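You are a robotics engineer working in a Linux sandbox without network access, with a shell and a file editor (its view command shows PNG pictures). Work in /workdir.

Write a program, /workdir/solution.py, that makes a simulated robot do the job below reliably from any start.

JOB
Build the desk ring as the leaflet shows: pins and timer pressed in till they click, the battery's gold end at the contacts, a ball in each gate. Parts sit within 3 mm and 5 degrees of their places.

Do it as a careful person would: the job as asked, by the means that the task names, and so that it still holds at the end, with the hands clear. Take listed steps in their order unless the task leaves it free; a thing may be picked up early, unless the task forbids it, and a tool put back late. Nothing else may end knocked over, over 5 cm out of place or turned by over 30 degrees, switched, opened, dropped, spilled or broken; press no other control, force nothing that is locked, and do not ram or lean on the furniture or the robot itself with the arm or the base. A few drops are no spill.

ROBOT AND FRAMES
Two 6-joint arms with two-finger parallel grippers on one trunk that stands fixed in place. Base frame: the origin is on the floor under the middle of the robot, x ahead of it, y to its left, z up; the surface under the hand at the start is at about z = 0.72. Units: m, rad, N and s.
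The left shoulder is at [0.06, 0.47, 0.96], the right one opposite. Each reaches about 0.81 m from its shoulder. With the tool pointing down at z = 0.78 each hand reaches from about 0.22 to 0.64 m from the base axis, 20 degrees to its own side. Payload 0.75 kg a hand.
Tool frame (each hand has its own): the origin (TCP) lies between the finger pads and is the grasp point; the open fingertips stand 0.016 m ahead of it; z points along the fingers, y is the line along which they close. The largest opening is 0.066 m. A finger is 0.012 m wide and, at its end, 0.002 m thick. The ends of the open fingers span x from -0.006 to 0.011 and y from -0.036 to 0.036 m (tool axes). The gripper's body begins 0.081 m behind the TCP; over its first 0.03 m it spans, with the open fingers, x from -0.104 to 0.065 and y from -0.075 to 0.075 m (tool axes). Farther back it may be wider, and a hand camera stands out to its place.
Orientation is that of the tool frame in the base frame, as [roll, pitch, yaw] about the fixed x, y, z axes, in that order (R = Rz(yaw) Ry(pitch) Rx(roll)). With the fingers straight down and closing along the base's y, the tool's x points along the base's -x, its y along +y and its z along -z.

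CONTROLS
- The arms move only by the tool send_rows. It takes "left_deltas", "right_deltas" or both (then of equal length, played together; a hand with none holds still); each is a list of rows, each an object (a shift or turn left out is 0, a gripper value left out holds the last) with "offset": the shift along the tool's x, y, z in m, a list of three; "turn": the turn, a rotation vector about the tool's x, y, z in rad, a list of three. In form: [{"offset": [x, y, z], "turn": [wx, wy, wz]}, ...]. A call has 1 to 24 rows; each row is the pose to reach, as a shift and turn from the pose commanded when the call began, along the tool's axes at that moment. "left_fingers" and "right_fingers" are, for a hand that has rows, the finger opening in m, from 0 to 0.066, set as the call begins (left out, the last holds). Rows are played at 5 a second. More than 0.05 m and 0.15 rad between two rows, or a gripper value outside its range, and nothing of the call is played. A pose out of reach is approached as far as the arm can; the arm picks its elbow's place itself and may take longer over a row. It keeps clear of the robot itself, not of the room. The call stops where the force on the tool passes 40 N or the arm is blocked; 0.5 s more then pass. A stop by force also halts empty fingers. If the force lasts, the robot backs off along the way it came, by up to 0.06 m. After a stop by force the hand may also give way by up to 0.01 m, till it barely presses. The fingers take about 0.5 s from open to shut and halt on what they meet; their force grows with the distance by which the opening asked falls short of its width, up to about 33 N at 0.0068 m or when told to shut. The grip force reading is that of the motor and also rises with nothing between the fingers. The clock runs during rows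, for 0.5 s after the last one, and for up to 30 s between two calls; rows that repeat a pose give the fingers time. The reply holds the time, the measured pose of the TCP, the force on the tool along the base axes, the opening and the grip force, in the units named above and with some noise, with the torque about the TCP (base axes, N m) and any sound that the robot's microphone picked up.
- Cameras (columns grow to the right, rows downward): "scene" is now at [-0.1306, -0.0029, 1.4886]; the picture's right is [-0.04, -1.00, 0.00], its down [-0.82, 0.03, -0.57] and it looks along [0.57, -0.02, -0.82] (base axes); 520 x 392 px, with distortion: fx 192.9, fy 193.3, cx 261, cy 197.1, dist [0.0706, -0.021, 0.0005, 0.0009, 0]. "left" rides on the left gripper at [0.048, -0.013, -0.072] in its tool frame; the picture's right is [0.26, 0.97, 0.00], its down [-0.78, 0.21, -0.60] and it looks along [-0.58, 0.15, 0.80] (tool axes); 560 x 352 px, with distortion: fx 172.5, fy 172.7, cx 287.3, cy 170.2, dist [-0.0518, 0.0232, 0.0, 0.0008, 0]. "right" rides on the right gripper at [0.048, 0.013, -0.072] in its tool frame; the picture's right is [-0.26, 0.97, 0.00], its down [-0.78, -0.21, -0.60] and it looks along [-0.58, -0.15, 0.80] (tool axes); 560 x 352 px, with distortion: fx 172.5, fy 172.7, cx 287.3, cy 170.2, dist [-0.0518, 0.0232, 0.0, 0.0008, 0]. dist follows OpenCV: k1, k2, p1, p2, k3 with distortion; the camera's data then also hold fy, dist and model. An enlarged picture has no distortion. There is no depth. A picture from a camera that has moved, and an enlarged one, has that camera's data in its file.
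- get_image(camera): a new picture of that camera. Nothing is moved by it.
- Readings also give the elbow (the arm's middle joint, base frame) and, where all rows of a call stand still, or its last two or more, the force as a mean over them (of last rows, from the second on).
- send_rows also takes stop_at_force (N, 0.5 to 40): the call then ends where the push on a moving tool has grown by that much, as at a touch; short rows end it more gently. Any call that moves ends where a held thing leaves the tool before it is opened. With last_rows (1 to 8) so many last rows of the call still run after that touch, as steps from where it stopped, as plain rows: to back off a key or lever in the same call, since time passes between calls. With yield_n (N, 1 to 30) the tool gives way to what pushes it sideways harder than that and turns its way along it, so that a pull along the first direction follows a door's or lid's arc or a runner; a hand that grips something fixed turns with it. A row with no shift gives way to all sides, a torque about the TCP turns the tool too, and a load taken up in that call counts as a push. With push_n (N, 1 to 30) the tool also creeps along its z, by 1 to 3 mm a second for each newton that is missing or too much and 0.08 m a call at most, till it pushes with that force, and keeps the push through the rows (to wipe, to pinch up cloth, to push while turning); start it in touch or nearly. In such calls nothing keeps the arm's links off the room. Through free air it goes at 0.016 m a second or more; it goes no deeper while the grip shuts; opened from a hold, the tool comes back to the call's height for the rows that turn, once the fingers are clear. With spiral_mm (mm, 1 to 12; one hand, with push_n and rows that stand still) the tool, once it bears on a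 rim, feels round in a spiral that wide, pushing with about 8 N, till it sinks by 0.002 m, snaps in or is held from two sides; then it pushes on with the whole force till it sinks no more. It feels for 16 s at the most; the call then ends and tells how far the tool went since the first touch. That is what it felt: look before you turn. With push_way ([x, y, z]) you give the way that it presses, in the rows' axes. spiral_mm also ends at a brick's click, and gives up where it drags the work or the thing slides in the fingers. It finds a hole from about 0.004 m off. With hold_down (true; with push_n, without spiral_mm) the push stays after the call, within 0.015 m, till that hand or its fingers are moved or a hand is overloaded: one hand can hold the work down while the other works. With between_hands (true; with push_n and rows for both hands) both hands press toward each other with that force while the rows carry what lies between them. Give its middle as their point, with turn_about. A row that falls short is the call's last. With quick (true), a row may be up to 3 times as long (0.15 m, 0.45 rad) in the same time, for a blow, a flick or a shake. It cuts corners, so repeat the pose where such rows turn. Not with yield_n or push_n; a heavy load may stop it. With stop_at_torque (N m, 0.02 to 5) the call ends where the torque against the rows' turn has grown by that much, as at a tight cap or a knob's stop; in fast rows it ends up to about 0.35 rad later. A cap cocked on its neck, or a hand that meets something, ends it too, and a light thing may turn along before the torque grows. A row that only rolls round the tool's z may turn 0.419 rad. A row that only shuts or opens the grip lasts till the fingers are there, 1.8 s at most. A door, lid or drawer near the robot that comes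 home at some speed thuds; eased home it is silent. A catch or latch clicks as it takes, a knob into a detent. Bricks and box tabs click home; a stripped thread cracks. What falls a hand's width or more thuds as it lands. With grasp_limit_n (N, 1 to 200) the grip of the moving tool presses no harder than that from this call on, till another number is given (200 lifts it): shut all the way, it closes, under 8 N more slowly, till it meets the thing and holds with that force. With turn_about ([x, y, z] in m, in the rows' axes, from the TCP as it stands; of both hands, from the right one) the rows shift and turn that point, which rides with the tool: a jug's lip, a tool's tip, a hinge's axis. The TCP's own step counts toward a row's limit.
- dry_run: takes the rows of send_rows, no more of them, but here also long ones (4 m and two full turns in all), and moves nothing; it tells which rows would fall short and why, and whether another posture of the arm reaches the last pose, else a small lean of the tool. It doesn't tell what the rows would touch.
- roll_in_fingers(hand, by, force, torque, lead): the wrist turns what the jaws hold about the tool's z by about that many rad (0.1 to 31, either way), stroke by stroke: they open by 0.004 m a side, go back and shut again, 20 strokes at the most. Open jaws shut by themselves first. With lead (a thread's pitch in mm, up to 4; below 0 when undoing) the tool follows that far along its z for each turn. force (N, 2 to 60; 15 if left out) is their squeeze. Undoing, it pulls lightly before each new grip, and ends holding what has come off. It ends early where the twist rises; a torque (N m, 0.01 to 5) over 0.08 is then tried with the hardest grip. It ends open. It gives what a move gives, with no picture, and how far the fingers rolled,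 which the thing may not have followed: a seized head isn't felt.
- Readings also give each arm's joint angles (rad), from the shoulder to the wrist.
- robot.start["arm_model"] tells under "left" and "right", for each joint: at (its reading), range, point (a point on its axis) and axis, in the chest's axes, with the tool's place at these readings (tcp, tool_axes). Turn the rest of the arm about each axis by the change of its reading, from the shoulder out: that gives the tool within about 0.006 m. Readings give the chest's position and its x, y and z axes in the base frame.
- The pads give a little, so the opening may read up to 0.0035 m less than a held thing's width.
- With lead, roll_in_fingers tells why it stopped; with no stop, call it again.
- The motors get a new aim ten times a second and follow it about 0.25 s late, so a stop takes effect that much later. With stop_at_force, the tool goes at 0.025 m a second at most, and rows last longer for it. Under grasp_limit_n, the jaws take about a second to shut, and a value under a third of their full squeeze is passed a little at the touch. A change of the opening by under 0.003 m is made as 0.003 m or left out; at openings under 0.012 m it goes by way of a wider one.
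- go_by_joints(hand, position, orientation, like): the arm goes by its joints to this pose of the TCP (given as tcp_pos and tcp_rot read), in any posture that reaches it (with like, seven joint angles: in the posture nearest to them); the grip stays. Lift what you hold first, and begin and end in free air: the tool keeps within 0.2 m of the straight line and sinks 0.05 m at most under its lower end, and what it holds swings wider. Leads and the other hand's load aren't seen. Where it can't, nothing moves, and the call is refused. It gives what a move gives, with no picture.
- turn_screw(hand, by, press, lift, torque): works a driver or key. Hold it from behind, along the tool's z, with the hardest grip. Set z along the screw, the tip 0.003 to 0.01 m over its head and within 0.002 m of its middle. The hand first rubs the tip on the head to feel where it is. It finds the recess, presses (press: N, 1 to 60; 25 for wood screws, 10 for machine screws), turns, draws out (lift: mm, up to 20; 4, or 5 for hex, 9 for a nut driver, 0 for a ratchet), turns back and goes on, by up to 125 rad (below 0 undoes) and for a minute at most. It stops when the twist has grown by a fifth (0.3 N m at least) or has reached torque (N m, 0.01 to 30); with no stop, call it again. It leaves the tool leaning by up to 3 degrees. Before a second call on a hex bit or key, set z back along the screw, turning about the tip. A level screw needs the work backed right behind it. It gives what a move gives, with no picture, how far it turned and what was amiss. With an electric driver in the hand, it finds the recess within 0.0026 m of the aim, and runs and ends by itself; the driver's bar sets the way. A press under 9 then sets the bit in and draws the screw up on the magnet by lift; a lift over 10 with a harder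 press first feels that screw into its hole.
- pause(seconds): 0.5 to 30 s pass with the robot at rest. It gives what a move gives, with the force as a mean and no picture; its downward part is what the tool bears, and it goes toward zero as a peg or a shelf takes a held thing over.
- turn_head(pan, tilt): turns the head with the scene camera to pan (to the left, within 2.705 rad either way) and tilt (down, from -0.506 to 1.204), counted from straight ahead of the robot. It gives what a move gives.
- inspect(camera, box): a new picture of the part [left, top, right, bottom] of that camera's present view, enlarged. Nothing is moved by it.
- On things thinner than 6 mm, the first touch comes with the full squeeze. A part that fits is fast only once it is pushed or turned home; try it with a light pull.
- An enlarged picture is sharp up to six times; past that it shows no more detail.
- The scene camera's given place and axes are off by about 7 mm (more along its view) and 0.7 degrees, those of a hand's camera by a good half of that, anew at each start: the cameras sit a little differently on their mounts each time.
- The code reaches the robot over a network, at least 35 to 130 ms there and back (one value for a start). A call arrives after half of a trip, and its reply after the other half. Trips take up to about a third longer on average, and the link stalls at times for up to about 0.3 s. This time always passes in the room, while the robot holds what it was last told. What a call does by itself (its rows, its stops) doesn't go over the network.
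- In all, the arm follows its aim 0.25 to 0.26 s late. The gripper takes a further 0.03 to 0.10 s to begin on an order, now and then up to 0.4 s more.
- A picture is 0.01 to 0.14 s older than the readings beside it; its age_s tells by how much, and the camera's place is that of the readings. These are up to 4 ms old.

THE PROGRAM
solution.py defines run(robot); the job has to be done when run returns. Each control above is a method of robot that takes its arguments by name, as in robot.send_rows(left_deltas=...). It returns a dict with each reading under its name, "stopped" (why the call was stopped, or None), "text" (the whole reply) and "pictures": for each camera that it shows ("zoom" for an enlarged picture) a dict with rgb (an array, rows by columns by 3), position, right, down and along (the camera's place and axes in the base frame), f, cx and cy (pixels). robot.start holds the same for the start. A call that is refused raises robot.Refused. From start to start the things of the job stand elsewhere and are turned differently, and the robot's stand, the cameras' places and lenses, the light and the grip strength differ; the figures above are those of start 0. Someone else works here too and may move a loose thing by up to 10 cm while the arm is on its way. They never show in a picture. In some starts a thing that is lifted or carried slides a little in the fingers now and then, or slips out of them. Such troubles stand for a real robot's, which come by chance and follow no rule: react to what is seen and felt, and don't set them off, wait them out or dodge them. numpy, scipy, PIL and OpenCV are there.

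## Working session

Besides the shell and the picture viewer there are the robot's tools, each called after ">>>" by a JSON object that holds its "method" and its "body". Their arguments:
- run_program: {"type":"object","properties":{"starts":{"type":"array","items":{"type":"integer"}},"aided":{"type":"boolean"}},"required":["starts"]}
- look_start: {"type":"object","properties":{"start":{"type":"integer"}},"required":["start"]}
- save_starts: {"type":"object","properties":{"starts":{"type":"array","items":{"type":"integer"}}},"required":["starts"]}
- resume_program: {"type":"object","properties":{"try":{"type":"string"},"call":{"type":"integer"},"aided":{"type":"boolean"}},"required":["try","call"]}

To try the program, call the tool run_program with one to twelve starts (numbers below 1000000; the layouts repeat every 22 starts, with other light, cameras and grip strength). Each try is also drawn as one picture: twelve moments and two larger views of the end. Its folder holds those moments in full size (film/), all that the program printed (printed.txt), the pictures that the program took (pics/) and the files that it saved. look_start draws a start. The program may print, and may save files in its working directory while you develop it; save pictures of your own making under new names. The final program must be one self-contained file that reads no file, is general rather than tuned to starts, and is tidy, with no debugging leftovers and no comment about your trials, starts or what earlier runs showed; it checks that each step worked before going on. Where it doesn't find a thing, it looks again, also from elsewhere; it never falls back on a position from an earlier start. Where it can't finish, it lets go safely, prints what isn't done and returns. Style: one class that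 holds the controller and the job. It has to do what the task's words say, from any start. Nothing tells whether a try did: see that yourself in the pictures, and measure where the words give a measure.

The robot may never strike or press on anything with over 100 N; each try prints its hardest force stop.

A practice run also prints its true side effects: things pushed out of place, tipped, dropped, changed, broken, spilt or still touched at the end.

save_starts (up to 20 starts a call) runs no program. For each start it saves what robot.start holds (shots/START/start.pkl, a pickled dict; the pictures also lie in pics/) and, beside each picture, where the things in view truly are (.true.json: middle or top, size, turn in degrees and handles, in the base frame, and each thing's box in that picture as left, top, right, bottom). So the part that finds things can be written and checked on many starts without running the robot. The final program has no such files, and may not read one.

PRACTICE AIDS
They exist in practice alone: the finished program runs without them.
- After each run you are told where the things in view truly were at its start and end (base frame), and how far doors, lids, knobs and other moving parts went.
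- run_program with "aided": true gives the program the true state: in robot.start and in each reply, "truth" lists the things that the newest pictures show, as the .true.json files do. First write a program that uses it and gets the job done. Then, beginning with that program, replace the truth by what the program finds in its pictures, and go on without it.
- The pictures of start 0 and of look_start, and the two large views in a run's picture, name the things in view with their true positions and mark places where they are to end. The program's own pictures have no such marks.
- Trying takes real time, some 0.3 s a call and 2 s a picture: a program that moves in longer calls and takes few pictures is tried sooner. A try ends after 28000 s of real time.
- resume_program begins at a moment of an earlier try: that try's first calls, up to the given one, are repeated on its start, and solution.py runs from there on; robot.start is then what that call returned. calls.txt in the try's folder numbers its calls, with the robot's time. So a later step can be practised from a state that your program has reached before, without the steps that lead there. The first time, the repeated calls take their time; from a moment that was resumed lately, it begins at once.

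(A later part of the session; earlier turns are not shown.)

View /workdir/tmp/m.png

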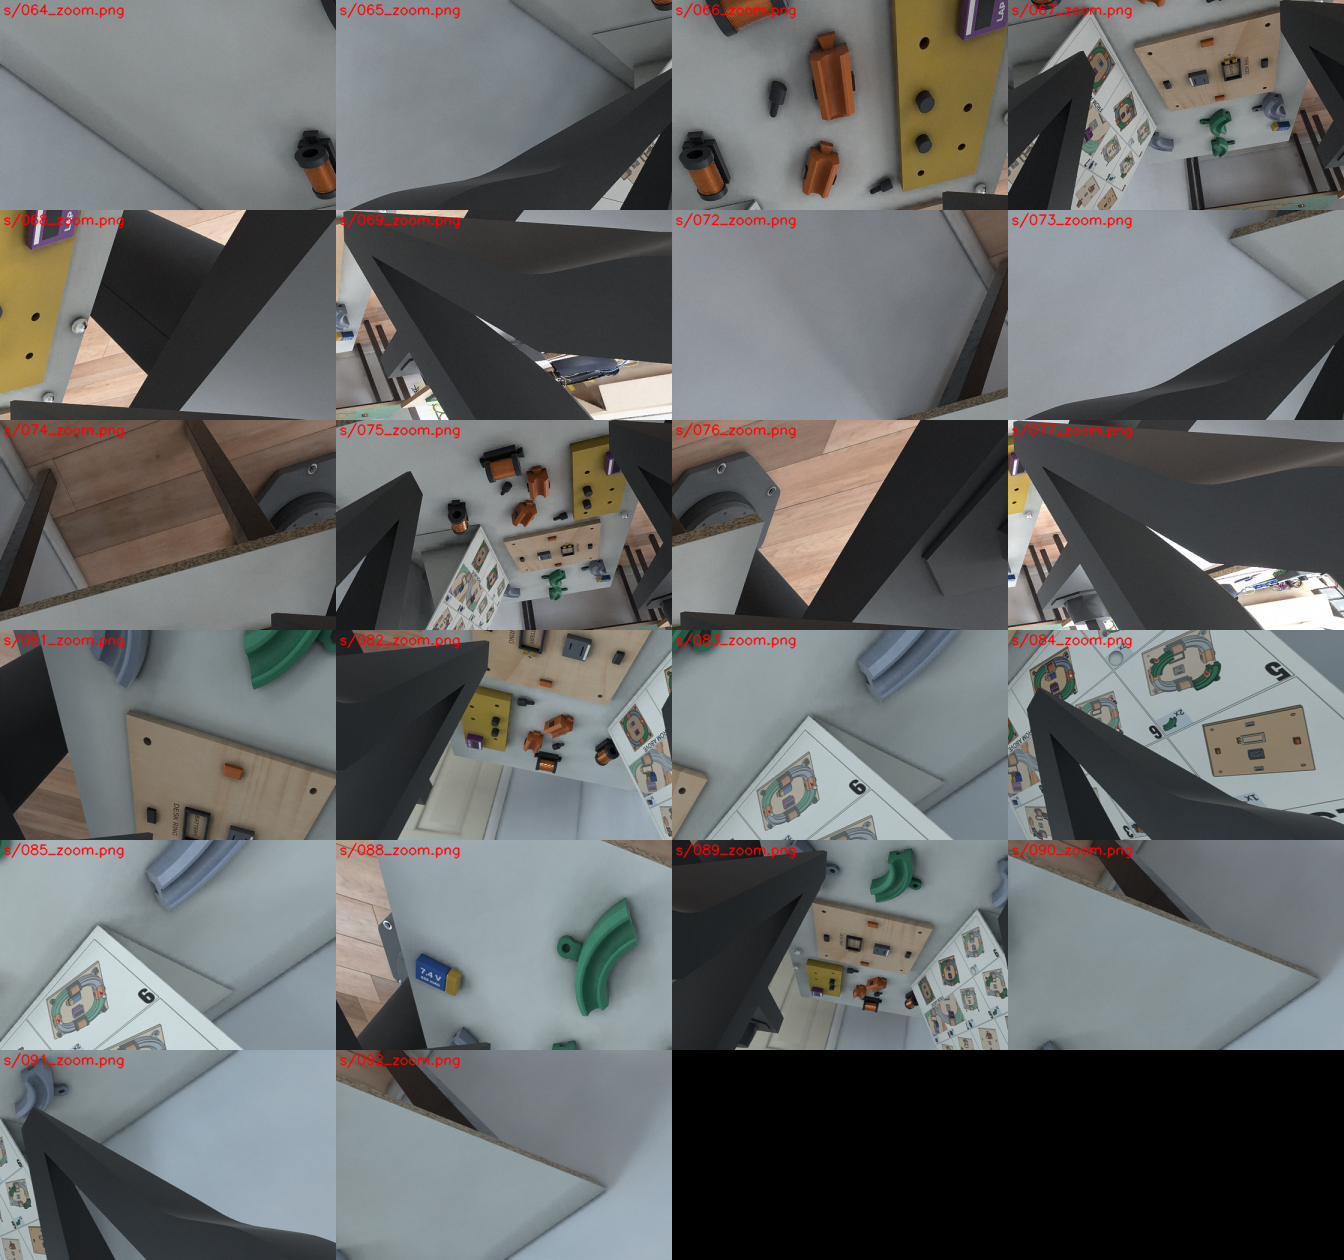

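```bash
cd /workdir; ls; wc -l src/*; cat src/0_head.py; cat src/i_job.py
```

```text
__pycache__
all.py
dev.py
log.txt
mont.py
pics
runs
shots
solution.py
src
src_bak1
src_bak2
src_bak3
src_bak4
start0
tmp
vt.py
    5 src/0_head.py
   83 src/a_geom.py
  115 src/b_shape.py
  182 src/c_parts.py
  248 src/d_view.py
  175 src/e_find.py
   70 src/f_kin.py
  153 src/g_plan.py
  219 src/h_control.py
  567 src/i_job.py
    6 src/z_run.py
 1823 total
"""Build the desk ring: blocks, curves, pins, timer, battery and balls, in the leaflet's order.

The head's camera finds the board, the tray and the parts. Each hand then measures its own errors on the board,
and looks from close by before it takes a part, while it holds it, and after it has put it down.
"""

    # ------------------------------------------------------------ what stands where

    def things(self, *without):
        return [thing for thing in (self.board, self.tray, self.leaflet, *self.parts)
                if thing.pose is not None and not any(thing is other for other in without)]

    def ground(self, *without):
        return ground_of(self.table, self.things(*without))

    def loose(self, kind):
        return [part for part in self.parts if part.kind is kind and part.seat is None]

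    def open_seats(self, kind):
        taken = [part.seat for part in self.parts if part.kind is kind]
        return [number for number in range(len(kind.seats)) if number not in taken]

    def missing(self, kind):
        return len(self.open_seats(kind)) - len(self.loose(kind))

    def vacant(self, poses, kind):
        """Those of these poses in which no part of the kind is known to be."""
        middles = [apply(part.pose, kind.centre) for part in self.things() if part.kind is kind]
        return [pose for pose in poses if all(np.linalg.norm(apply(pose, kind.centre) - middle) > 0.014 for middle in middles)]

    def fixture_under(self, pose):
        for fixture in (self.board, self.tray):
            if (np.abs(apply(inverse(fixture.pose), pose[:3, 3])[:2]) < fixture.kind.shape.corners[:, :2].max(0)).all():
                return fixture
        return None

    def set_fixture(self, fixture, pose):
        """Note where the board or the tray stands now; what is on it goes along."""
        pose = levelled(pose, fixture.pose[2, 3])
        for part in self.things(self.board, self.tray, self.leaflet):
            if self.fixture_under(part.pose) is fixture:
                part.pose = pose @ inverse(fixture.pose) @ part.pose
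        fixture.pose = pose

    def update_assembly(self):
        """The board and the parts that are home on it, as one shape."""
        solids = list(self.board.kind.solids)
        for part in self.parts:
            if part.home:
                seat = part.kind.seats[part.seat]
                solids += [moved(solid, frame(seat[:3, :3], seat[:3, 3] / MM)) for solid in part.kind.solids]
        self.assembly = make_shape(solids, 2.5)

    def mosaic(self, camera, pose):
        """An overhead view of the table, from enlarged pictures of a camera."""
        wide = make_view(self.robot.start['pictures'][camera], pose)
        points = lattice(0.37, 0.68, 0, step=0.02) + (0.58, 0, TABLE)
        at = pixels_of(wide, points[in_picture(wide, points)])
        size = wide.size * max(wide.focal[0] * SURVEY_SCALE / (pose[2, 3] - TABLE) / 1.3, 1 / 6)
        views = []
        for cell in np.unique((at - at.min(0)) // (0.93 * size), axis=0):
            corner = np.clip(at.min(0) + (0.93 * cell - 0.035) * size, 0, wide.size - size)
            picture = self.call('inspect', camera=camera, box=[round(v) for v in np.r_[corner, corner + size]])['pictures']['zoom']
            views.append(make_view(picture, pose))
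        return overhead(views, np.array([0.2, -0.68]), np.array([0.95, 0.68]))

    def survey(self):
        """Look the table over with the head's camera: keep what is still there, and find the rest."""
        for arm in self.arms:
            self.park(arm)
        self.call('turn_head', pan=0.0, tilt=0.8)
        pose = told_pose(self.call('get_image', camera='scene')['pictures']['scene'])
        view = self.mosaic('scene', pose if self.head_error is None else self.head_error @ pose)
        if self.head_error is None:
            self.get_bearings(view)
        for fixture, shape in ((self.board, self.assembly), (self.tray, self.tray.kind.shape)):
            kind = Record(**{**vars(fixture.kind), 'shape': shape})
            if not still_there(view, kind, fixture.pose, 0.8):
                pose = find_fixture(view, kind, on_table(view, self.edge))
                if pose is not None:
                    self.set_fixture(fixture, pose)
        if self.troubles % 3 == 2:
            self.parts = [part for part in self.parts if part.seat is not None]
        self.parts = [part for part in self.parts
                      if still_there(*behind([view], self.things(part)), part.kind, part.pose, 0.55 if part.home else 0.85)]
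        if self.troubles % 4 < 3:
            self.find_missing(view)
        self.update_assembly()

    def calibrate(self, arms):
        """Calibrate these arms on the board; that holds only if the board has stayed where it was meanwhile."""
        stood = self.board.pose
        for arm in arms:
            self.calibrate_arm(arm)
        self.survey()
        for arm in arms:
            arm.calibrated = self.board.pose is stood

    def get_bearings(self, view):
        """Find the fixtures and the table's edge; the level board tells how the head's camera is off."""
        pose = find_fixture(view, self.board.kind, view.shown, rise=0.015, lean=0.012)
        if pose is None:
            raise RuntimeError('the board is not in sight')
        pose = fit([view], self.board.kind.shape, pose, (0.01, 0.01, 0.012, 0.012, 0.012, 0.1), (2, 1.5, 1, 1)).pose
        self.board.pose = levelled(pose, BOARD_TOP)
        error = self.board.pose @ inverse(pose)
        view.pose = error @ view.pose
        self.edge = near_edge(view, self.board.pose)
        self.tray.pose = find_fixture(view, self.tray.kind, on_table(view, self.edge))
        if self.tray.pose is None:
            raise RuntimeError('the tray is not in sight')
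        self.leaflet.pose = find_leaflet(view, self.leaflet.kind, self.board.pose)
        self.head_error, self.table = error, table_map(self.edge, *self.board.pose[1, 3] + np.array([-0.2, 0.2]))

    def find_missing(self, view):
        """Look in an overhead view for the parts whose places aren't known, the plainest kinds first."""
        free = on_table(view, self.edge)
        for thing in self.things():
            shape = thing.kind.shape
            bare = (shape.colours == thing.kind.colour) & (thing is self.board or thing is self.tray)
            free &= ~cover(view, apply(thing.pose, shape.triangles[~bare]), 6 if thing is self.leaflet else 2)
        heights = ground_of(np.full(MAP_SIZE, TABLE, np.float32), [self.board, self.tray])[0]
        for kind in 2 * sorted(self.kinds, key=lambda kind: PLAINEST_FIRST.index(kind.colour)):
            if self.missing(kind):
                places = self.vacant([*self.goals(kind), *(self.tray.pose @ nest for nest in kind.nests)], kind)
                for pose in find_parts(view, kind, self.missing(kind), self.things(), free, heights, places):
                    self.parts.append(Record(kind=kind, pose=pose, seat=None, home=False, examined=False))
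                    free &= ~cover(view, apply(pose, kind.shape.triangles))
        for thing in self.things():
            aside = thing.pose[1, 3] + np.array([-0.03, 0.03])
            self.table = np.maximum(self.table, table_map(self.edge, *np.sort(np.r_[aside, self.board.pose[1, 3]])[::2]))

    def scan(self, arm, aside):
        """Look for missing parts across the table, with a hand's camera."""
        self.travel(arm, pointing((0.45, -aside * arm.sign, 1.0), arm.sign * np.pi / 2, 0.35), fingers=0.066)
        view = self.mosaic(arm.name, self.grip(arm) @ arm.camera)
        view.shown &= ~cover(view, apply(self.grip(arm), make_shape(finger_pair(66, 2), 100).triangles))
        self.find_missing(view)

    # ------------------------------------------------------------ close looks

    def measure_fixture(self, fixture, views):
        """Fit the board or the tray in close views; gives its pose as this hand sees it."""
        shape = self.assembly if fixture is self.board else fixture.kind.shape
        views = behind(views, [thing for thing in self.things(fixture) if thing.seat is None or not thing.home])
        found = refind(views[::-1], shape, fixture.pose, 0.012, 0.08, 0.005)
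        if found.quality < 0.35:
            raise RuntimeError(f'the {fixture.kind.name} is not where it was')
        self.set_fixture(fixture, found.pose)
        return found.pose

    def measure_part(self, arm, part, reach=0.012):
        """Fit a part that lies under the hand; gives the views. A pin that lies may point either way."""
        shape, guesses, mirrors = part.kind.shape, [part.pose], part.kind.name == 'ball'
        if part.kind.name == 'pin' and abs(part.pose[2, 2]) < 0.5:
            guesses.append(turned(part.pose, (0, 0, 0.025), np.pi * UP))
        views = [self.look(arm, apply(part.pose, shape.middle), shape.radius + reach), self.look(arm)]
        close = behind(views[:1], self.things(part))
        found = max((refind(close, shape, guess, reach, 0.25, 0.05) for guess in guesses), key=edges_met)
        if found.quality < 0.55 and not mirrors:
            other = refind_tipped(close, part.kind, part.pose, reach)
            found = other if other.quality > max(0.5, 1.2 * found.quality) else found
        if found.quality < (0.22 if mirrors else 0.4) or found.count < 25:
            self.parts = [other for other in self.parts if other is not part]
            raise RuntimeError(f'a {part.kind.name} is not where it was')
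        part.pose = label_up(views[0], found.pose) if part.kind.name == 'battery' else found.pose
        return views

    def measure_neighbours(self, part, views):
        for thing in self.things(part, self.board, self.leaflet):
            near = np.linalg.norm(apply(thing.pose, thing.kind.footing) - part.pose[:3, 3], axis=1).min()
            if thing.seat is None and near < part.kind.shape.radius + 0.04:
                found = refind(behind(views[::-1], self.things(thing)), thing.kind.shape, thing.pose, 0.008, 0.1)
                if found.quality > 0.55 and found.count > 20:
                    thing.pose = displaced(thing.pose, difference(found.pose, thing.pose) * (1, 1, 0, 0, 0, 1))

    def measure_hold(self, arm, around):
        """Fit the part in the fingers, in views that also show what lies round a point; gives the views."""
        part, grip = arm.holding, self.grip(arm)
        middle = apply(grip @ inverse(arm.hold), part.kind.shape.middle)
        radius = part.kind.shape.radius + 0.008 + 0.3 * np.linalg.norm(around - middle)
        views = [self.look(arm, 0.7 * middle + 0.3 * around, radius), self.look(arm)]
        close = behind(views[:1], self.things(self.leaflet))
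        holds = [arm.hold] if abs(arm.hold[:3, 1] @ arm.square_hold[:3, 1]) > 0.995 else [arm.hold, arm.square_hold]
        found = max((refind(close, part.kind.shape, grip @ inverse(hold), 0.008, 0.4, axes=grip[:3, (2, 0, 1)])
                     for hold in holds), key=edges_met)
        arm.sure = found.quality > 0.45
        if arm.sure:
            arm.hold = inverse(found.pose) @ grip
        return behind(views, [Record(kind=part.kind, pose=grip @ inverse(arm.hold))])

    # ------------------------------------------------------------ taking and putting

    def approach(self, arm, *goals, **options):
        """Come down along a line on which nothing should be met. Empty fingers that end beside it come down anew."""
        start, allowance = self.grip(arm), np.eye(4)
        for last in (arm.holding, False, True):
            self.line(arm, *(allowance @ goal for goal in goals), **options)
            miss = (goals[-1] - self.grip(arm))[:3, 3]
            if np.linalg.norm(miss[:2]) > 0.008 or not -0.0045 < miss[2] < 0.014:
                raise RuntimeError(f'something is in the way of the {arm.name} hand')
            if last or np.linalg.norm(miss[:2]) < 2.4 * MM and miss[2] < 4.5 * MM:
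                return
            self.line(arm, start)
            allowance = shift(0.6 * miss) @ allowance

    def reach_for(self, arm, grip, opening):
        self.approach(arm, drawn_back(grip, 0.035), drawn_back(grip, 0.004), grip, step=0.01, fingers=opening)

    def close_on(self, arm, width, opening):
        self.set_fingers(arm, 0)
        if abs(self.opening(arm) - width) > 0.005:
            self.let_go(arm, opening)
            raise RuntimeError('the fingers did not close on what they were to take')

    def check_grasp(self, arm):
        part = arm.holding
        if self.opening(arm) < 0.003:
            self.parts, arm.holding = [other for other in self.parts if other is not part], None
            raise RuntimeError(f'the {part.kind.name} has slipped out')

    def let_go(self, arm, opening):
        arm.holding = None
        self.set_fingers(arm, opening)
        self.line(arm, drawn_back(self.grip(arm), 0.01), drawn_back(self.grip(arm), HOVER))

    def take(self, leg):
        """Take a part as planned. False if, seen from close by, it can't be taken that way."""
        arm, part, hold = leg.arm, leg.part, leg.hold @ leg.skew
        self.travel(arm, drawn_back(part.pose @ leg.turn @ hold, HOVER), fingers=min(leg.opening + 0.02, 0.066))
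        self.measure_neighbours(part, self.measure_part(arm, part))
        grip = part.pose @ leg.turn @ hold
        (cost,), (opening,) = rate_grips(arm, grip[None], leg.width[None], self.ground(part))
        if cost > leg.cost + 4.5:
            arm.mishaps.append(grip)
            return False
        self.reach_for(arm, grip, opening)
        self.close_on(arm, leg.width, opening)
        arm.holding, arm.hold, arm.square_hold, arm.sure = part, hold, leg.hold, True
        arm.origin, arm.tries, part.pose = part.pose, 0, None
        self.line(arm, shift(0, 0, 0.02) @ grip, shift(0, 0, HOVER) @ grip)
        return True

    def rate_turns(self, arm, pose, ground):
        """For each turn in which the held part can be put to a pose: the cost, and how wide the fingers may open."""
        turns = arm.holding.kind.turns
        return rate_grips(arm, pose @ turns @ arm.hold, np.full(len(turns), self.opening(arm) + MM), ground)

    def best_turn(self, arm, pose):
        costs, openings = self.rate_turns(arm, pose, self.ground())
        if costs.min() == np.inf:
            raise RuntimeError(f'the {arm.holding.kind.name} is held in a way that does not suit its place')
        return arm.holding.kind.turns[costs.argmin()], openings[costs.argmin()]

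    def put(self, arm, pose):
        """Put the held part down at a pose, which may be a seat or a hole in the tray."""
        part, kind, fixture = arm.holding, arm.holding.kind, self.fixture_under(pose)
< truncated lines 288-329 >
...e a pin is let go, see that it stands in its hole; gives its pose."""
        board = self.measure_fixture(self.board, self.measure_hold(arm, pose[:3, 3]))
        seen = self.board.pose @ inverse(board) @ self.grip(arm) @ inverse(arm.hold)
        if self.seat_at(arm.holding.kind, seen, 0.008) is None:
            raise RuntimeError('the pin has not found its hole')
        return seen

    def seat_at(self, kind, pose, above=0.0):
        """The open seat on which a part in this pose sits, or over which it stands by no more than this."""
        for number in self.open_seats(kind):
            off = inverse(self.board.pose @ kind.seats[number]) @ pose
            middle = apply(off, kind.shape.middle) - kind.shape.middle
            middle[2] -= np.clip(middle[2], 0, above)
            angle = np.arccos(((np.einsum('ij,kij->k', off[:3, :3], kind.turns[:, :3, :3]).max() - 1) / 2).clip(-1, 1))
            if (np.array([np.linalg.norm(middle), angle]) < SEAT_PLAY.get(kind.name, (2 * MM, 3.5 * DEG))).all():
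                return number
        return None

    def check_put(self, arm, part):
        """See where a part has come to lie, and whether that is a seat."""
        views, part.examined = self.measure_part(arm, part, 0.01), True
        if self.fixture_under(part.pose) is self.board:
            seen = part.pose
            board = self.measure_fixture(self.board, views)
            part.pose = self.board.pose @ inverse(board) @ seen
            part.seat = self.seat_at(part.kind, part.pose, 0.01 * (part.kind.name in PRESSED))
            if part.seat is not None and (self.clicked or part.kind.name not in PRESSED):
                self.mark_home(part)
        else:
            self.measure_neighbours(part, views)

    def mark_home(self, part):
        part.home, part.pose = True, self.board.pose @ part.kind.seats[part.seat]
        self.update_assembly()

    def carry(self, parts, goals):
        """Carry one of these parts one leg on the way to one of the goals."""
        kind, under_way = parts[0].kind, [part for part in parts if part is self.last or self.fixture_under(part.pose) is self.board]
        parts = under_way or parts
        ground = self.ground(*under_way)
        leg = next_leg(self.arms, parts, [self.ground(part) for part in parts], goals,
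                       lambda: self.stops(parts, ground), ground)
        if leg is None:
            self.get_at(parts)
        elif self.take(leg):
            self.last = leg.part
            self.put(leg.arm, leg.to)

    def get_at(self, parts):
        """No way is known for these parts: look at them from close by, or take away what lies next to one."""
        for part in parts:
            if not part.examined:
                return self.examine(part)
        self.troubles += 1
        others = [other for other in self.parts if other.seat is None and other.kind is not parts[0].kind]
        gaps = [min(np.linalg.norm(other.pose[:3, 3] - part.pose[:3, 3]) for part in parts) for other in others]
        if min(gaps, default=1) > 0.09:
            raise RuntimeError(f'no hand can get a {parts[0].kind.name} to its place')
        self.clear_away(others[np.argmin(gaps)], self.board.pose)

    def free_holes(self, kind, ground):
        holes = [self.tray.pose @ nest for nest in kind.nests] if kind.name == 'pin' else []
        return [hole for hole in holes if ground[0][cells(hole[:3, 3])] < TRAY_TOP + 5 * MM]

    def stops(self, parts, ground):
        """Where such parts can be set down on their way."""
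        kind = parts[0].kind
        tumbled = kind.name != 'pin' and any(part.pose[2, 2] < 0.7 for part in parts)
        waits = [self.board.pose @ wait for wait in kind.waits]
        return (resting_places(self.arms, kind, kind.rests if tumbled else kind.rests[:1], ground)
                + [wait for wait in waits if headroom(ground[2], wait[None], kind.footing)[0] > -MM]
                + self.free_holes(kind, ground) + self.goals(kind) * (kind.name == 'pin'))

    def goals(self, kind):
        return [shift(0, 0, kind.release) @ self.board.pose @ kind.seats[number] for number in self.open_seats(kind)]

    def hand_over(self, part, height):
        """The handiest arm and pose for shut fingertips at this height over the top of a part."""
        top = np.r_[apply(part.pose, part.kind.shape.middle)[:2], apply(part.pose, part.kind.shape.corners)[:, 2].max()]
        tips = np.array([pointing(top + height * UP, bearing, lean) @ shift(0, 0, -0.0155)
                         for bearing in np.arange(24) * np.pi / 12 for lean in np.arange(-4, 7) * 0.12])
        ground = self.ground(part)
        costs = np.array([rate_grips(arm, shift(0, 0, -0.004) @ tips, np.full(len(tips), -0.005), ground)[0] for arm in self.arms])
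        if costs.min() == np.inf:
            raise RuntimeError(f'no hand can get over the {part.kind.name}')
        number, best = np.unravel_index(costs.argmin(), costs.shape)
        return self.arms[number], tips[best]

    def examine(self, part):
        """Take a close look at a part that may be in a seat."""
        arm, pose = self.hand_over(part, 0.045)
        self.travel(arm, pose, fingers=0.06)
        self.clicked = False
        self.check_put(arm, part)

    def press(self, part):
        """Push a pin or the timer home with shut fingers, till it clicks or is all the way down."""
        arm, tip = self.hand_over(part, 0)
        self.travel(arm, shift(0, 0, 0.04) @ tip, fingers=0.04)
        before = apply(part.pose, part.kind.shape.middle)
        board = self.measure_fixture(self.board, self.measure_part(arm, part, 0.008))
        seen = apply(part.pose, part.kind.shape.middle)
        tip = shift(seen - before) @ tip
        goal = shift(0, 0, min(apply(board @ part.kind.seats[part.seat], part.kind.shape.middle)[2] - seen[2], 0)) @ tip
        self.approach(arm, shift(0, 0, 0.02) @ tip, shift(0, 0, 0.006) @ tip, step=0.005, fingers=0)
        self.clicked = False
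        self.line(arm, tip, step=0.003, push=-2 * UP)
        self.bear_down(arm, goal)
        off = (self.grip(arm) - goal)[:3, 3]
        if self.clicked or off[2] < 1.5 * MM and np.linalg.norm(off[:2]) < SLID_OFF:
            self.mark_home(part)
        self.line(arm, shift(0, 0, 0.045) @ tip)
        if not part.home:
            raise RuntimeError(f'the {part.kind.name} did not click')

    # ------------------------------------------------------------ the board

    def in_the_way(self, goal):
        """The things that the board would meet, or that lie on it, as it slides to a pose."""
        way = difference(goal, self.board.pose)
        passed = [inverse(displaced(self.board.pose, way * share)) for share in (0.25, 0.5, 0.75, 1)]
        return [thing for thing in self.things(self.board) if thing.seat is None
                and min(np.abs(apply(back @ thing.pose, thing.kind.footing)[:, :2]).max(1).min() for back in passed) < 0.128]

    def clear_away(self, part, board_pose):
        """Put a part where it stays handy, away from the finished ring at its present place and at another."""
        kind, ring = part.kind, []
        for pose in (self.board.pose, board_pose):
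            ring.append(Record(kind=self.board.kind, pose=shift(0, 0, 4 * MM) @ pose))
            ring += [Record(kind=other, pose=pose @ seat) for other in self.kinds for seat in other.seats]
        ground = ground_of(self.table, self.things() + ring)
        rests = [max(kind.rests, key=lambda rest: ((rest @ kind.turns)[:, 2, :3] @ part.pose[2, :3]).max())]
        places = resting_places(self.arms, kind, rests, ground) + self.free_holes(kind, ground)
        taking = grip_table(self.arms, kind, [part.pose], self.ground(part)).costs
        costs = (taking + 2 * grip_table(self.arms, kind, places, ground).costs).min((1, 2)) if places else np.inf
        if np.min(costs) == np.inf:
            raise RuntimeError(f'no hand can take the {kind.name} out of the way')
        self.carry([part], [places[costs.argmin()]])

    def slide_board(self, ahead):
        """One step toward having the board square to the table, with its middle this far ahead."""
        square = np.round(heading(self.board.pose) / (np.pi / 2)) * np.pi / 2
        goals = [shift(ahead, self.board.pose[1, 3] + aside, BOARD_TOP) @ about('z', yaw)
                 for aside in (0, -0.015, 0.015, -0.03, 0.03) for yaw in (square, heading(self.board.pose))]
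        goal = min(goals, key=lambda goal: sum(9 if thing.kind.grips is None else 1 for thing in self.in_the_way(goal)))
        for thing in self.in_the_way(goal):
            if thing.kind.grips is not None:
                return self.clear_away(thing, goal)
        here = grip_table(self.arms, self.board.kind, [self.board.pose], self.ground())
        there = grip_table(self.arms, self.board.kind, [goal], ground_of(self.table, []))
        costs = (here.costs + there.costs)[0]
        if costs.min() == np.inf:
            raise RuntimeError('no hand can move the board')
        a, g = np.unravel_index(costs.argmin(), costs.shape)
        arm, hold, opening = self.arms[a], self.board.kind.grips.poses[g], here.openings[0, a, g]
        self.travel(arm, shift(0, 0, HOVER) @ self.board.pose @ hold, fingers=0.066)
        self.reach_for(arm, self.measure_fixture(self.board, [self.look(arm)]) @ hold, opening)
        self.measure_fixture(self.board, [self.look(arm)])
        self.close_on(arm, self.board.kind.grips.widths[g], opening)
        hold = inverse(self.board.pose) @ self.grip(arm)
        self.line(arm, goal @ hold, step=0.008, push=3.5 * unit((goal - self.board.pose)[:3, 3]))
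        self.set_fixture(self.board, self.grip(arm) @ inverse(hold))
        self.let_go(arm, opening)
        self.measure_fixture(self.board, [self.look(arm)])
        if self.board.pose[0, 3] > ahead + 0.015:
            raise RuntimeError('the board has not come all the way')

    # ------------------------------------------------------------ the job

    def advance(self, kind):
        """Do the next thing that this step of the leaflet needs."""
        near = np.clip(0.41, self.edge + 0.106, self.edge + 0.122)
        aboard = [part for part in self.parts if part.seat is None and self.fixture_under(part.pose) is self.board]
        unsure = [part for part in aboard if not part.examined]
        strays = [part for part in aboard if part.kind is not kind]
        if unsure:
            self.examine(unsure[0])
        elif self.board.pose[0, 3] > near + 0.015 and self.troubles % 4 < 3:
            self.slide_board(near)
        elif strays:
            self.clear_away(strays[0], self.board.pose)
        elif self.open_seats(kind) and not self.loose(kind):
            self.look_for(kind)
        elif self.open_seats(kind):
            self.carry(self.loose(kind), self.goals(kind))
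        else:
            self.press(next(part for part in self.parts if part.kind is kind and part.seat is not None and not part.home))

    def look_for(self, kind):
        self.survey()
        for arm, aside in itertools.product(self.arms, (0.3, 0.6)):
            if not self.loose(kind):
                self.scan(arm, aside)
        if not self.loose(kind):
            raise RuntimeError(f'a {kind.name} is nowhere to be seen')

    def undone(self):
        return [kind for kind in self.kinds if sum(part.kind is kind and part.home for part in self.parts) < len(kind.seats)]

    def dispose(self, arm, kind):
        """Go on with a part that is still in a hand: to its seat again, else back to where it lay or to a free place."""
        part, ground = arm.holding, self.ground()
        arm.tries += 1
        self.set_fingers(arm, 0)
        self.check_grasp(arm)
        for poses in (self.goals(kind) if part.kind is kind and arm.tries < 3 else [],
                      [arm.origin] * (arm.tries < 4),
                      resting_places(self.arms, part.kind, part.kind.rests[:1], ground) + self.free_holes(part.kind, ground),
                      self.goals(kind) if part.kind is kind else []):
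            costs = [self.rate_turns(arm, pose, ground)[0].min() for pose in poses]
            if min(costs, default=np.inf) < np.inf and arm.tries < 6:
                return self.put(arm, poses[np.argmin(costs)])
        return self.lower(arm)

    def progress(self):
        return sum(part.home + (part.seat is not None) for part in self.parts)

    def build(self):
        """Work through the leaflet. After a trouble, and at the end, look the table over and go on from what is there."""
        look_again, best, steps = self.table is None, 0, 0
        while steps < MOST_STEPS and self.troubles < MOST_TROUBLES:
            steps += 1
            try:
                full = [arm for arm in self.arms if arm.holding]
                raw = [arm for arm in self.arms if not arm.calibrated]
                if full:
                    self.dispose(full[0], self.undone()[0])
                elif look_again:
                    self.survey()
                    look_again = False
                elif not self.undone():
                    return
                elif raw:
                    self.calibrate(raw)
                else:
                    self.advance(self.undone()[0])
                    look_again = not self.undone()
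            except TROUBLES as trouble:
                self.note(trouble)
                look_again = True
            if self.progress() > best:
                best, steps, self.troubles = self.progress(), 0, 0
                for arm in self.arms:
                    arm.mishaps = []

    def note(self, trouble):
        """Shun the hand pose in which a trouble came; if troubles keep coming, distrust the arm's calibration."""
        print(f'Looking again: {trouble}.')
        self.troubles += 1
        for arm in self.arms:
            if not arm.parked:
                arm.mishaps.append(self.grip(arm))
                arm.calibrated &= self.troubles % 5 > 0

    def lower(self, arm):
        """Set what a hand holds straight down on what is below it."""
        part, grip = arm.holding, self.grip(arm)
        room = headroom(self.ground()[2], (grip @ inverse(arm.hold))[None], part.kind.footing)[0]
        self.line(arm, shift(0, 0, -room) @ grip, push=-UP)
        part.pose, part.examined = self.grip(arm) @ inverse(arm.hold), False
        self.let_go(arm, self.opening(arm) + 0.012)

    def finish(self):
        """Leave the hands empty and clear, and tell what isn't done."""
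        for arm in self.arms:
            for _ in range(6):
                with suppress(*TROUBLES):
                    if arm.holding:
                        self.dispose(arm, None)
        for arm in self.arms:
            with suppress(*TROUBLES):
                self.park(arm)
        names = ', '.join(kind.name for kind in self.undone())
        print(f'Not done: {names}.' if names else 'The desk ring is built.')
```

```bash
cd /workdir; sed -n 245,295p src/i_job.py; cat solution.py; cat tmp/mk.sh tmp/devsol.py tmp/t_cal.py
```

```text
        costs, openings = self.rate_turns(arm, pose, self.ground())
        if costs.min() == np.inf:
            raise RuntimeError(f'the {arm.holding.kind.name} is held in a way that does not suit its place')
        return arm.holding.kind.turns[costs.argmin()], openings[costs.argmin()]

    def put(self, arm, pose):
        """Put the held part down at a pose, which may be a seat or a hole in the tray."""
        part, kind, fixture = arm.holding, arm.holding.kind, self.fixture_under(pose)
        seat = self.seat_at(kind, shift(0, 0, -kind.release) @ pose)
        way, opening = self.best_turn(arm, pose)
        self.travel(arm, shift(0, 0, HOVER) @ pose @ way @ arm.hold)
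        self.check_grasp(arm)
        views = self.measure_hold(arm, pose[:3, 3])
        goal, self.clicked = pose, False
        if fixture:
            place = inverse(fixture.pose) @ pose
            goal, pose = self.measure_fixture(fixture, views) @ place, fixture.pose @ place
        if seat is not None and not arm.sure:
            raise RuntimeError(f'the {kind.name} is not held as it was taken')
        if seat is None and not (kind.name == 'pin' and pose[2, 2] > 0.9):
            self.approach(arm, shift(0, 0, 0.012) @ goal @ way @ arm.hold, step=0.01)
            self.line(arm, goal @ way @ arm.hold, step=0.006, push=-1.5 * UP)
        else:
            self.insert(arm, goal @ shift(0, 0, -kind.release * (seat is not None)), way)
        if seat is not None and (self.clicked or kind.name not in PRESSED):
            pose = self.board.pose @ kind.seats[seat]
        elif seat is not None and kind.name == 'pin':
            pose = self.pin_in_hole(arm, pose)
        part.pose, part.examined = pose, False
        self.let_go(arm, opening)
        self.check_put(arm, part)

    def insert(self, arm, seat, way):
        """Lead the held part into a seat; if it comes to bear on the rim, feel for the way in."""
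        name, release = arm.holding.kind.name, arm.holding.kind.release
        *entry, goal = [seat @ shift(point) @ way @ arm.hold for point in (*arm.holding.kind.entry, release * UP)]

        def held_up():
            return (self.grip(arm) - goal)[2, 3] > (3 if name == 'battery' else 2) * MM and not self.clicked

        self.approach(arm, *entry, step=0.01)
        self.line(arm, goal, step=0.003, push=-SEATING_PUSH[name] * UP if name in SEATING_PUSH else None)
        if name != 'ball' and held_up():
            self.send(arm, [arm.aim] * 2, push_n=17 if name == 'timer' else 10, spiral_mm=4,
                      push_way=(-self.grip(arm)[2, :3]).tolist())
            if name == 'pin' and held_up():
                raise RuntimeError('the pin has not found its hole')

    def pin_in_hole(self, arm, pose):
        """Before a pin is let go, see that it stands in its hole; gives its pose."""
        board = self.measure_fixture(self.board, self.measure_hold(arm, pose[:3, 3]))
exec(open('/workdir/tmp/dev.py').read())
def run(robot):
    j=Dev(robot)
    def go():
        j.survey(); j.calibrate(j.arms); j.dump(); known=j.parts
        for arm,aside in itertools.product(j.arms,(.3,.6)):
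            j.parts=[p for p in known if p.kind.name not in('pin','ball','timer','battery')]; n=len(j.parts); t=time.process_time(); c=j.ncall
            j.scan(arm,aside); out=[]
            for p in j.parts[n:]:
                m=apply(p.pose,p.kind.centre); d=min([np.linalg.norm(apply(q.pose,q.kind.centre)-m) for q in known if q.kind is p.kind]+[9])
                out.append(f'{p.kind.name[:3]}{d*1e3:.0f}'+(f'@{m[:2].round(2)}' if d>.02 else ''))
            log('SCAN',arm.name,aside,c,j.ncall,out,round(time.process_time()-t))
    guarded(go)
# assemble the real, self-contained solution.py
cd /workdir; cat src/0_head.py src/[a-y]_*.py src/z_run.py > solution.py; python -m pyflakes solution.py 2>/dev/null; python -c "import ast;ast.parse(open('/workdir/solution.py').read())"; wc -l solution.py
exec(open('/workdir/tmp/dev.py').read())
os.environ['KEEP']='1'
def run(robot): guarded(Dev(robot).all)
from vt import *
class Rep(DeskRing):
    "replays the calibration from saved pictures"
    def __init__(s,run):
        s.dir=glob.glob(f'/workdir/runs/{run}*')[0]; P={h:loadpic(f'{s.dir}/pics/000_{h}.png') for h in ('left','right','scene')}
        super().__init__(Record(start={'pictures':P})); S=pickle.load(open('/workdir/shots/0/start.pkl','rb'))
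        s.mount={h:inverse(toolpose(S,h))@told_pose(S['pictures'][h]) for h in ('left','right')}
        s.files=sorted(glob.glob(s.dir+'/pics/*.png'),key=lambda f:int(f.split('/')[-1].split('_')[0]))[3:]
        s.head_error=np.eye(4); v=surveyview(s,0); s.get_bearings(v); s.files=s.files[s.files.index(surveys(s.dir)[0][-1])+1:]; s.T={}
    def opening(s,a): return .0659
    def read_tool(s,a): return s.T[a.name]
    def travel(s,*a,**k): pass
    def call(s,c,camera=None,**k):
        while True:
            f=s.files.pop(0); p=loadpic(f)
            if p['position'][2]<1.3: break
        if c=='get_image': s.T[camera]=told_pose(p)@inverse(s.mount[camera])
        return {'pictures':{camera:p,'zoom':p}}
if __name__=='__main__':
    s=Rep(sys.argv[1]); print(s.board.pose[:3,3],heading(s.board.pose)/DEG)
    import vt
    _ls=least_squares
    def ls(f,*a,**k):
        r=_ls(f,*a,**k); print('   ',(r.x*1e3).round(1),'misfit',np.abs(f(r.x)).mean().round(2),np.abs(f(r.x))[:-9].reshape(-1,6).mean(1).round(1)); return r
    vt.least_squares=ls; _fit=fit
    def ft(*a,**k):
        r=_fit(*a,**k); print('  q',round(r.quality,2),r.count,end=''); return r
    vt.fit=ft
    for a in s.arms:
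        try: s.calibrate_arm(a)
        except RuntimeError as e: print(e)
        print(a.name,a.camera_known,difference(a.camera,inverse(PAD_OFFSET)@s.mount[a.name])*1e3)
```

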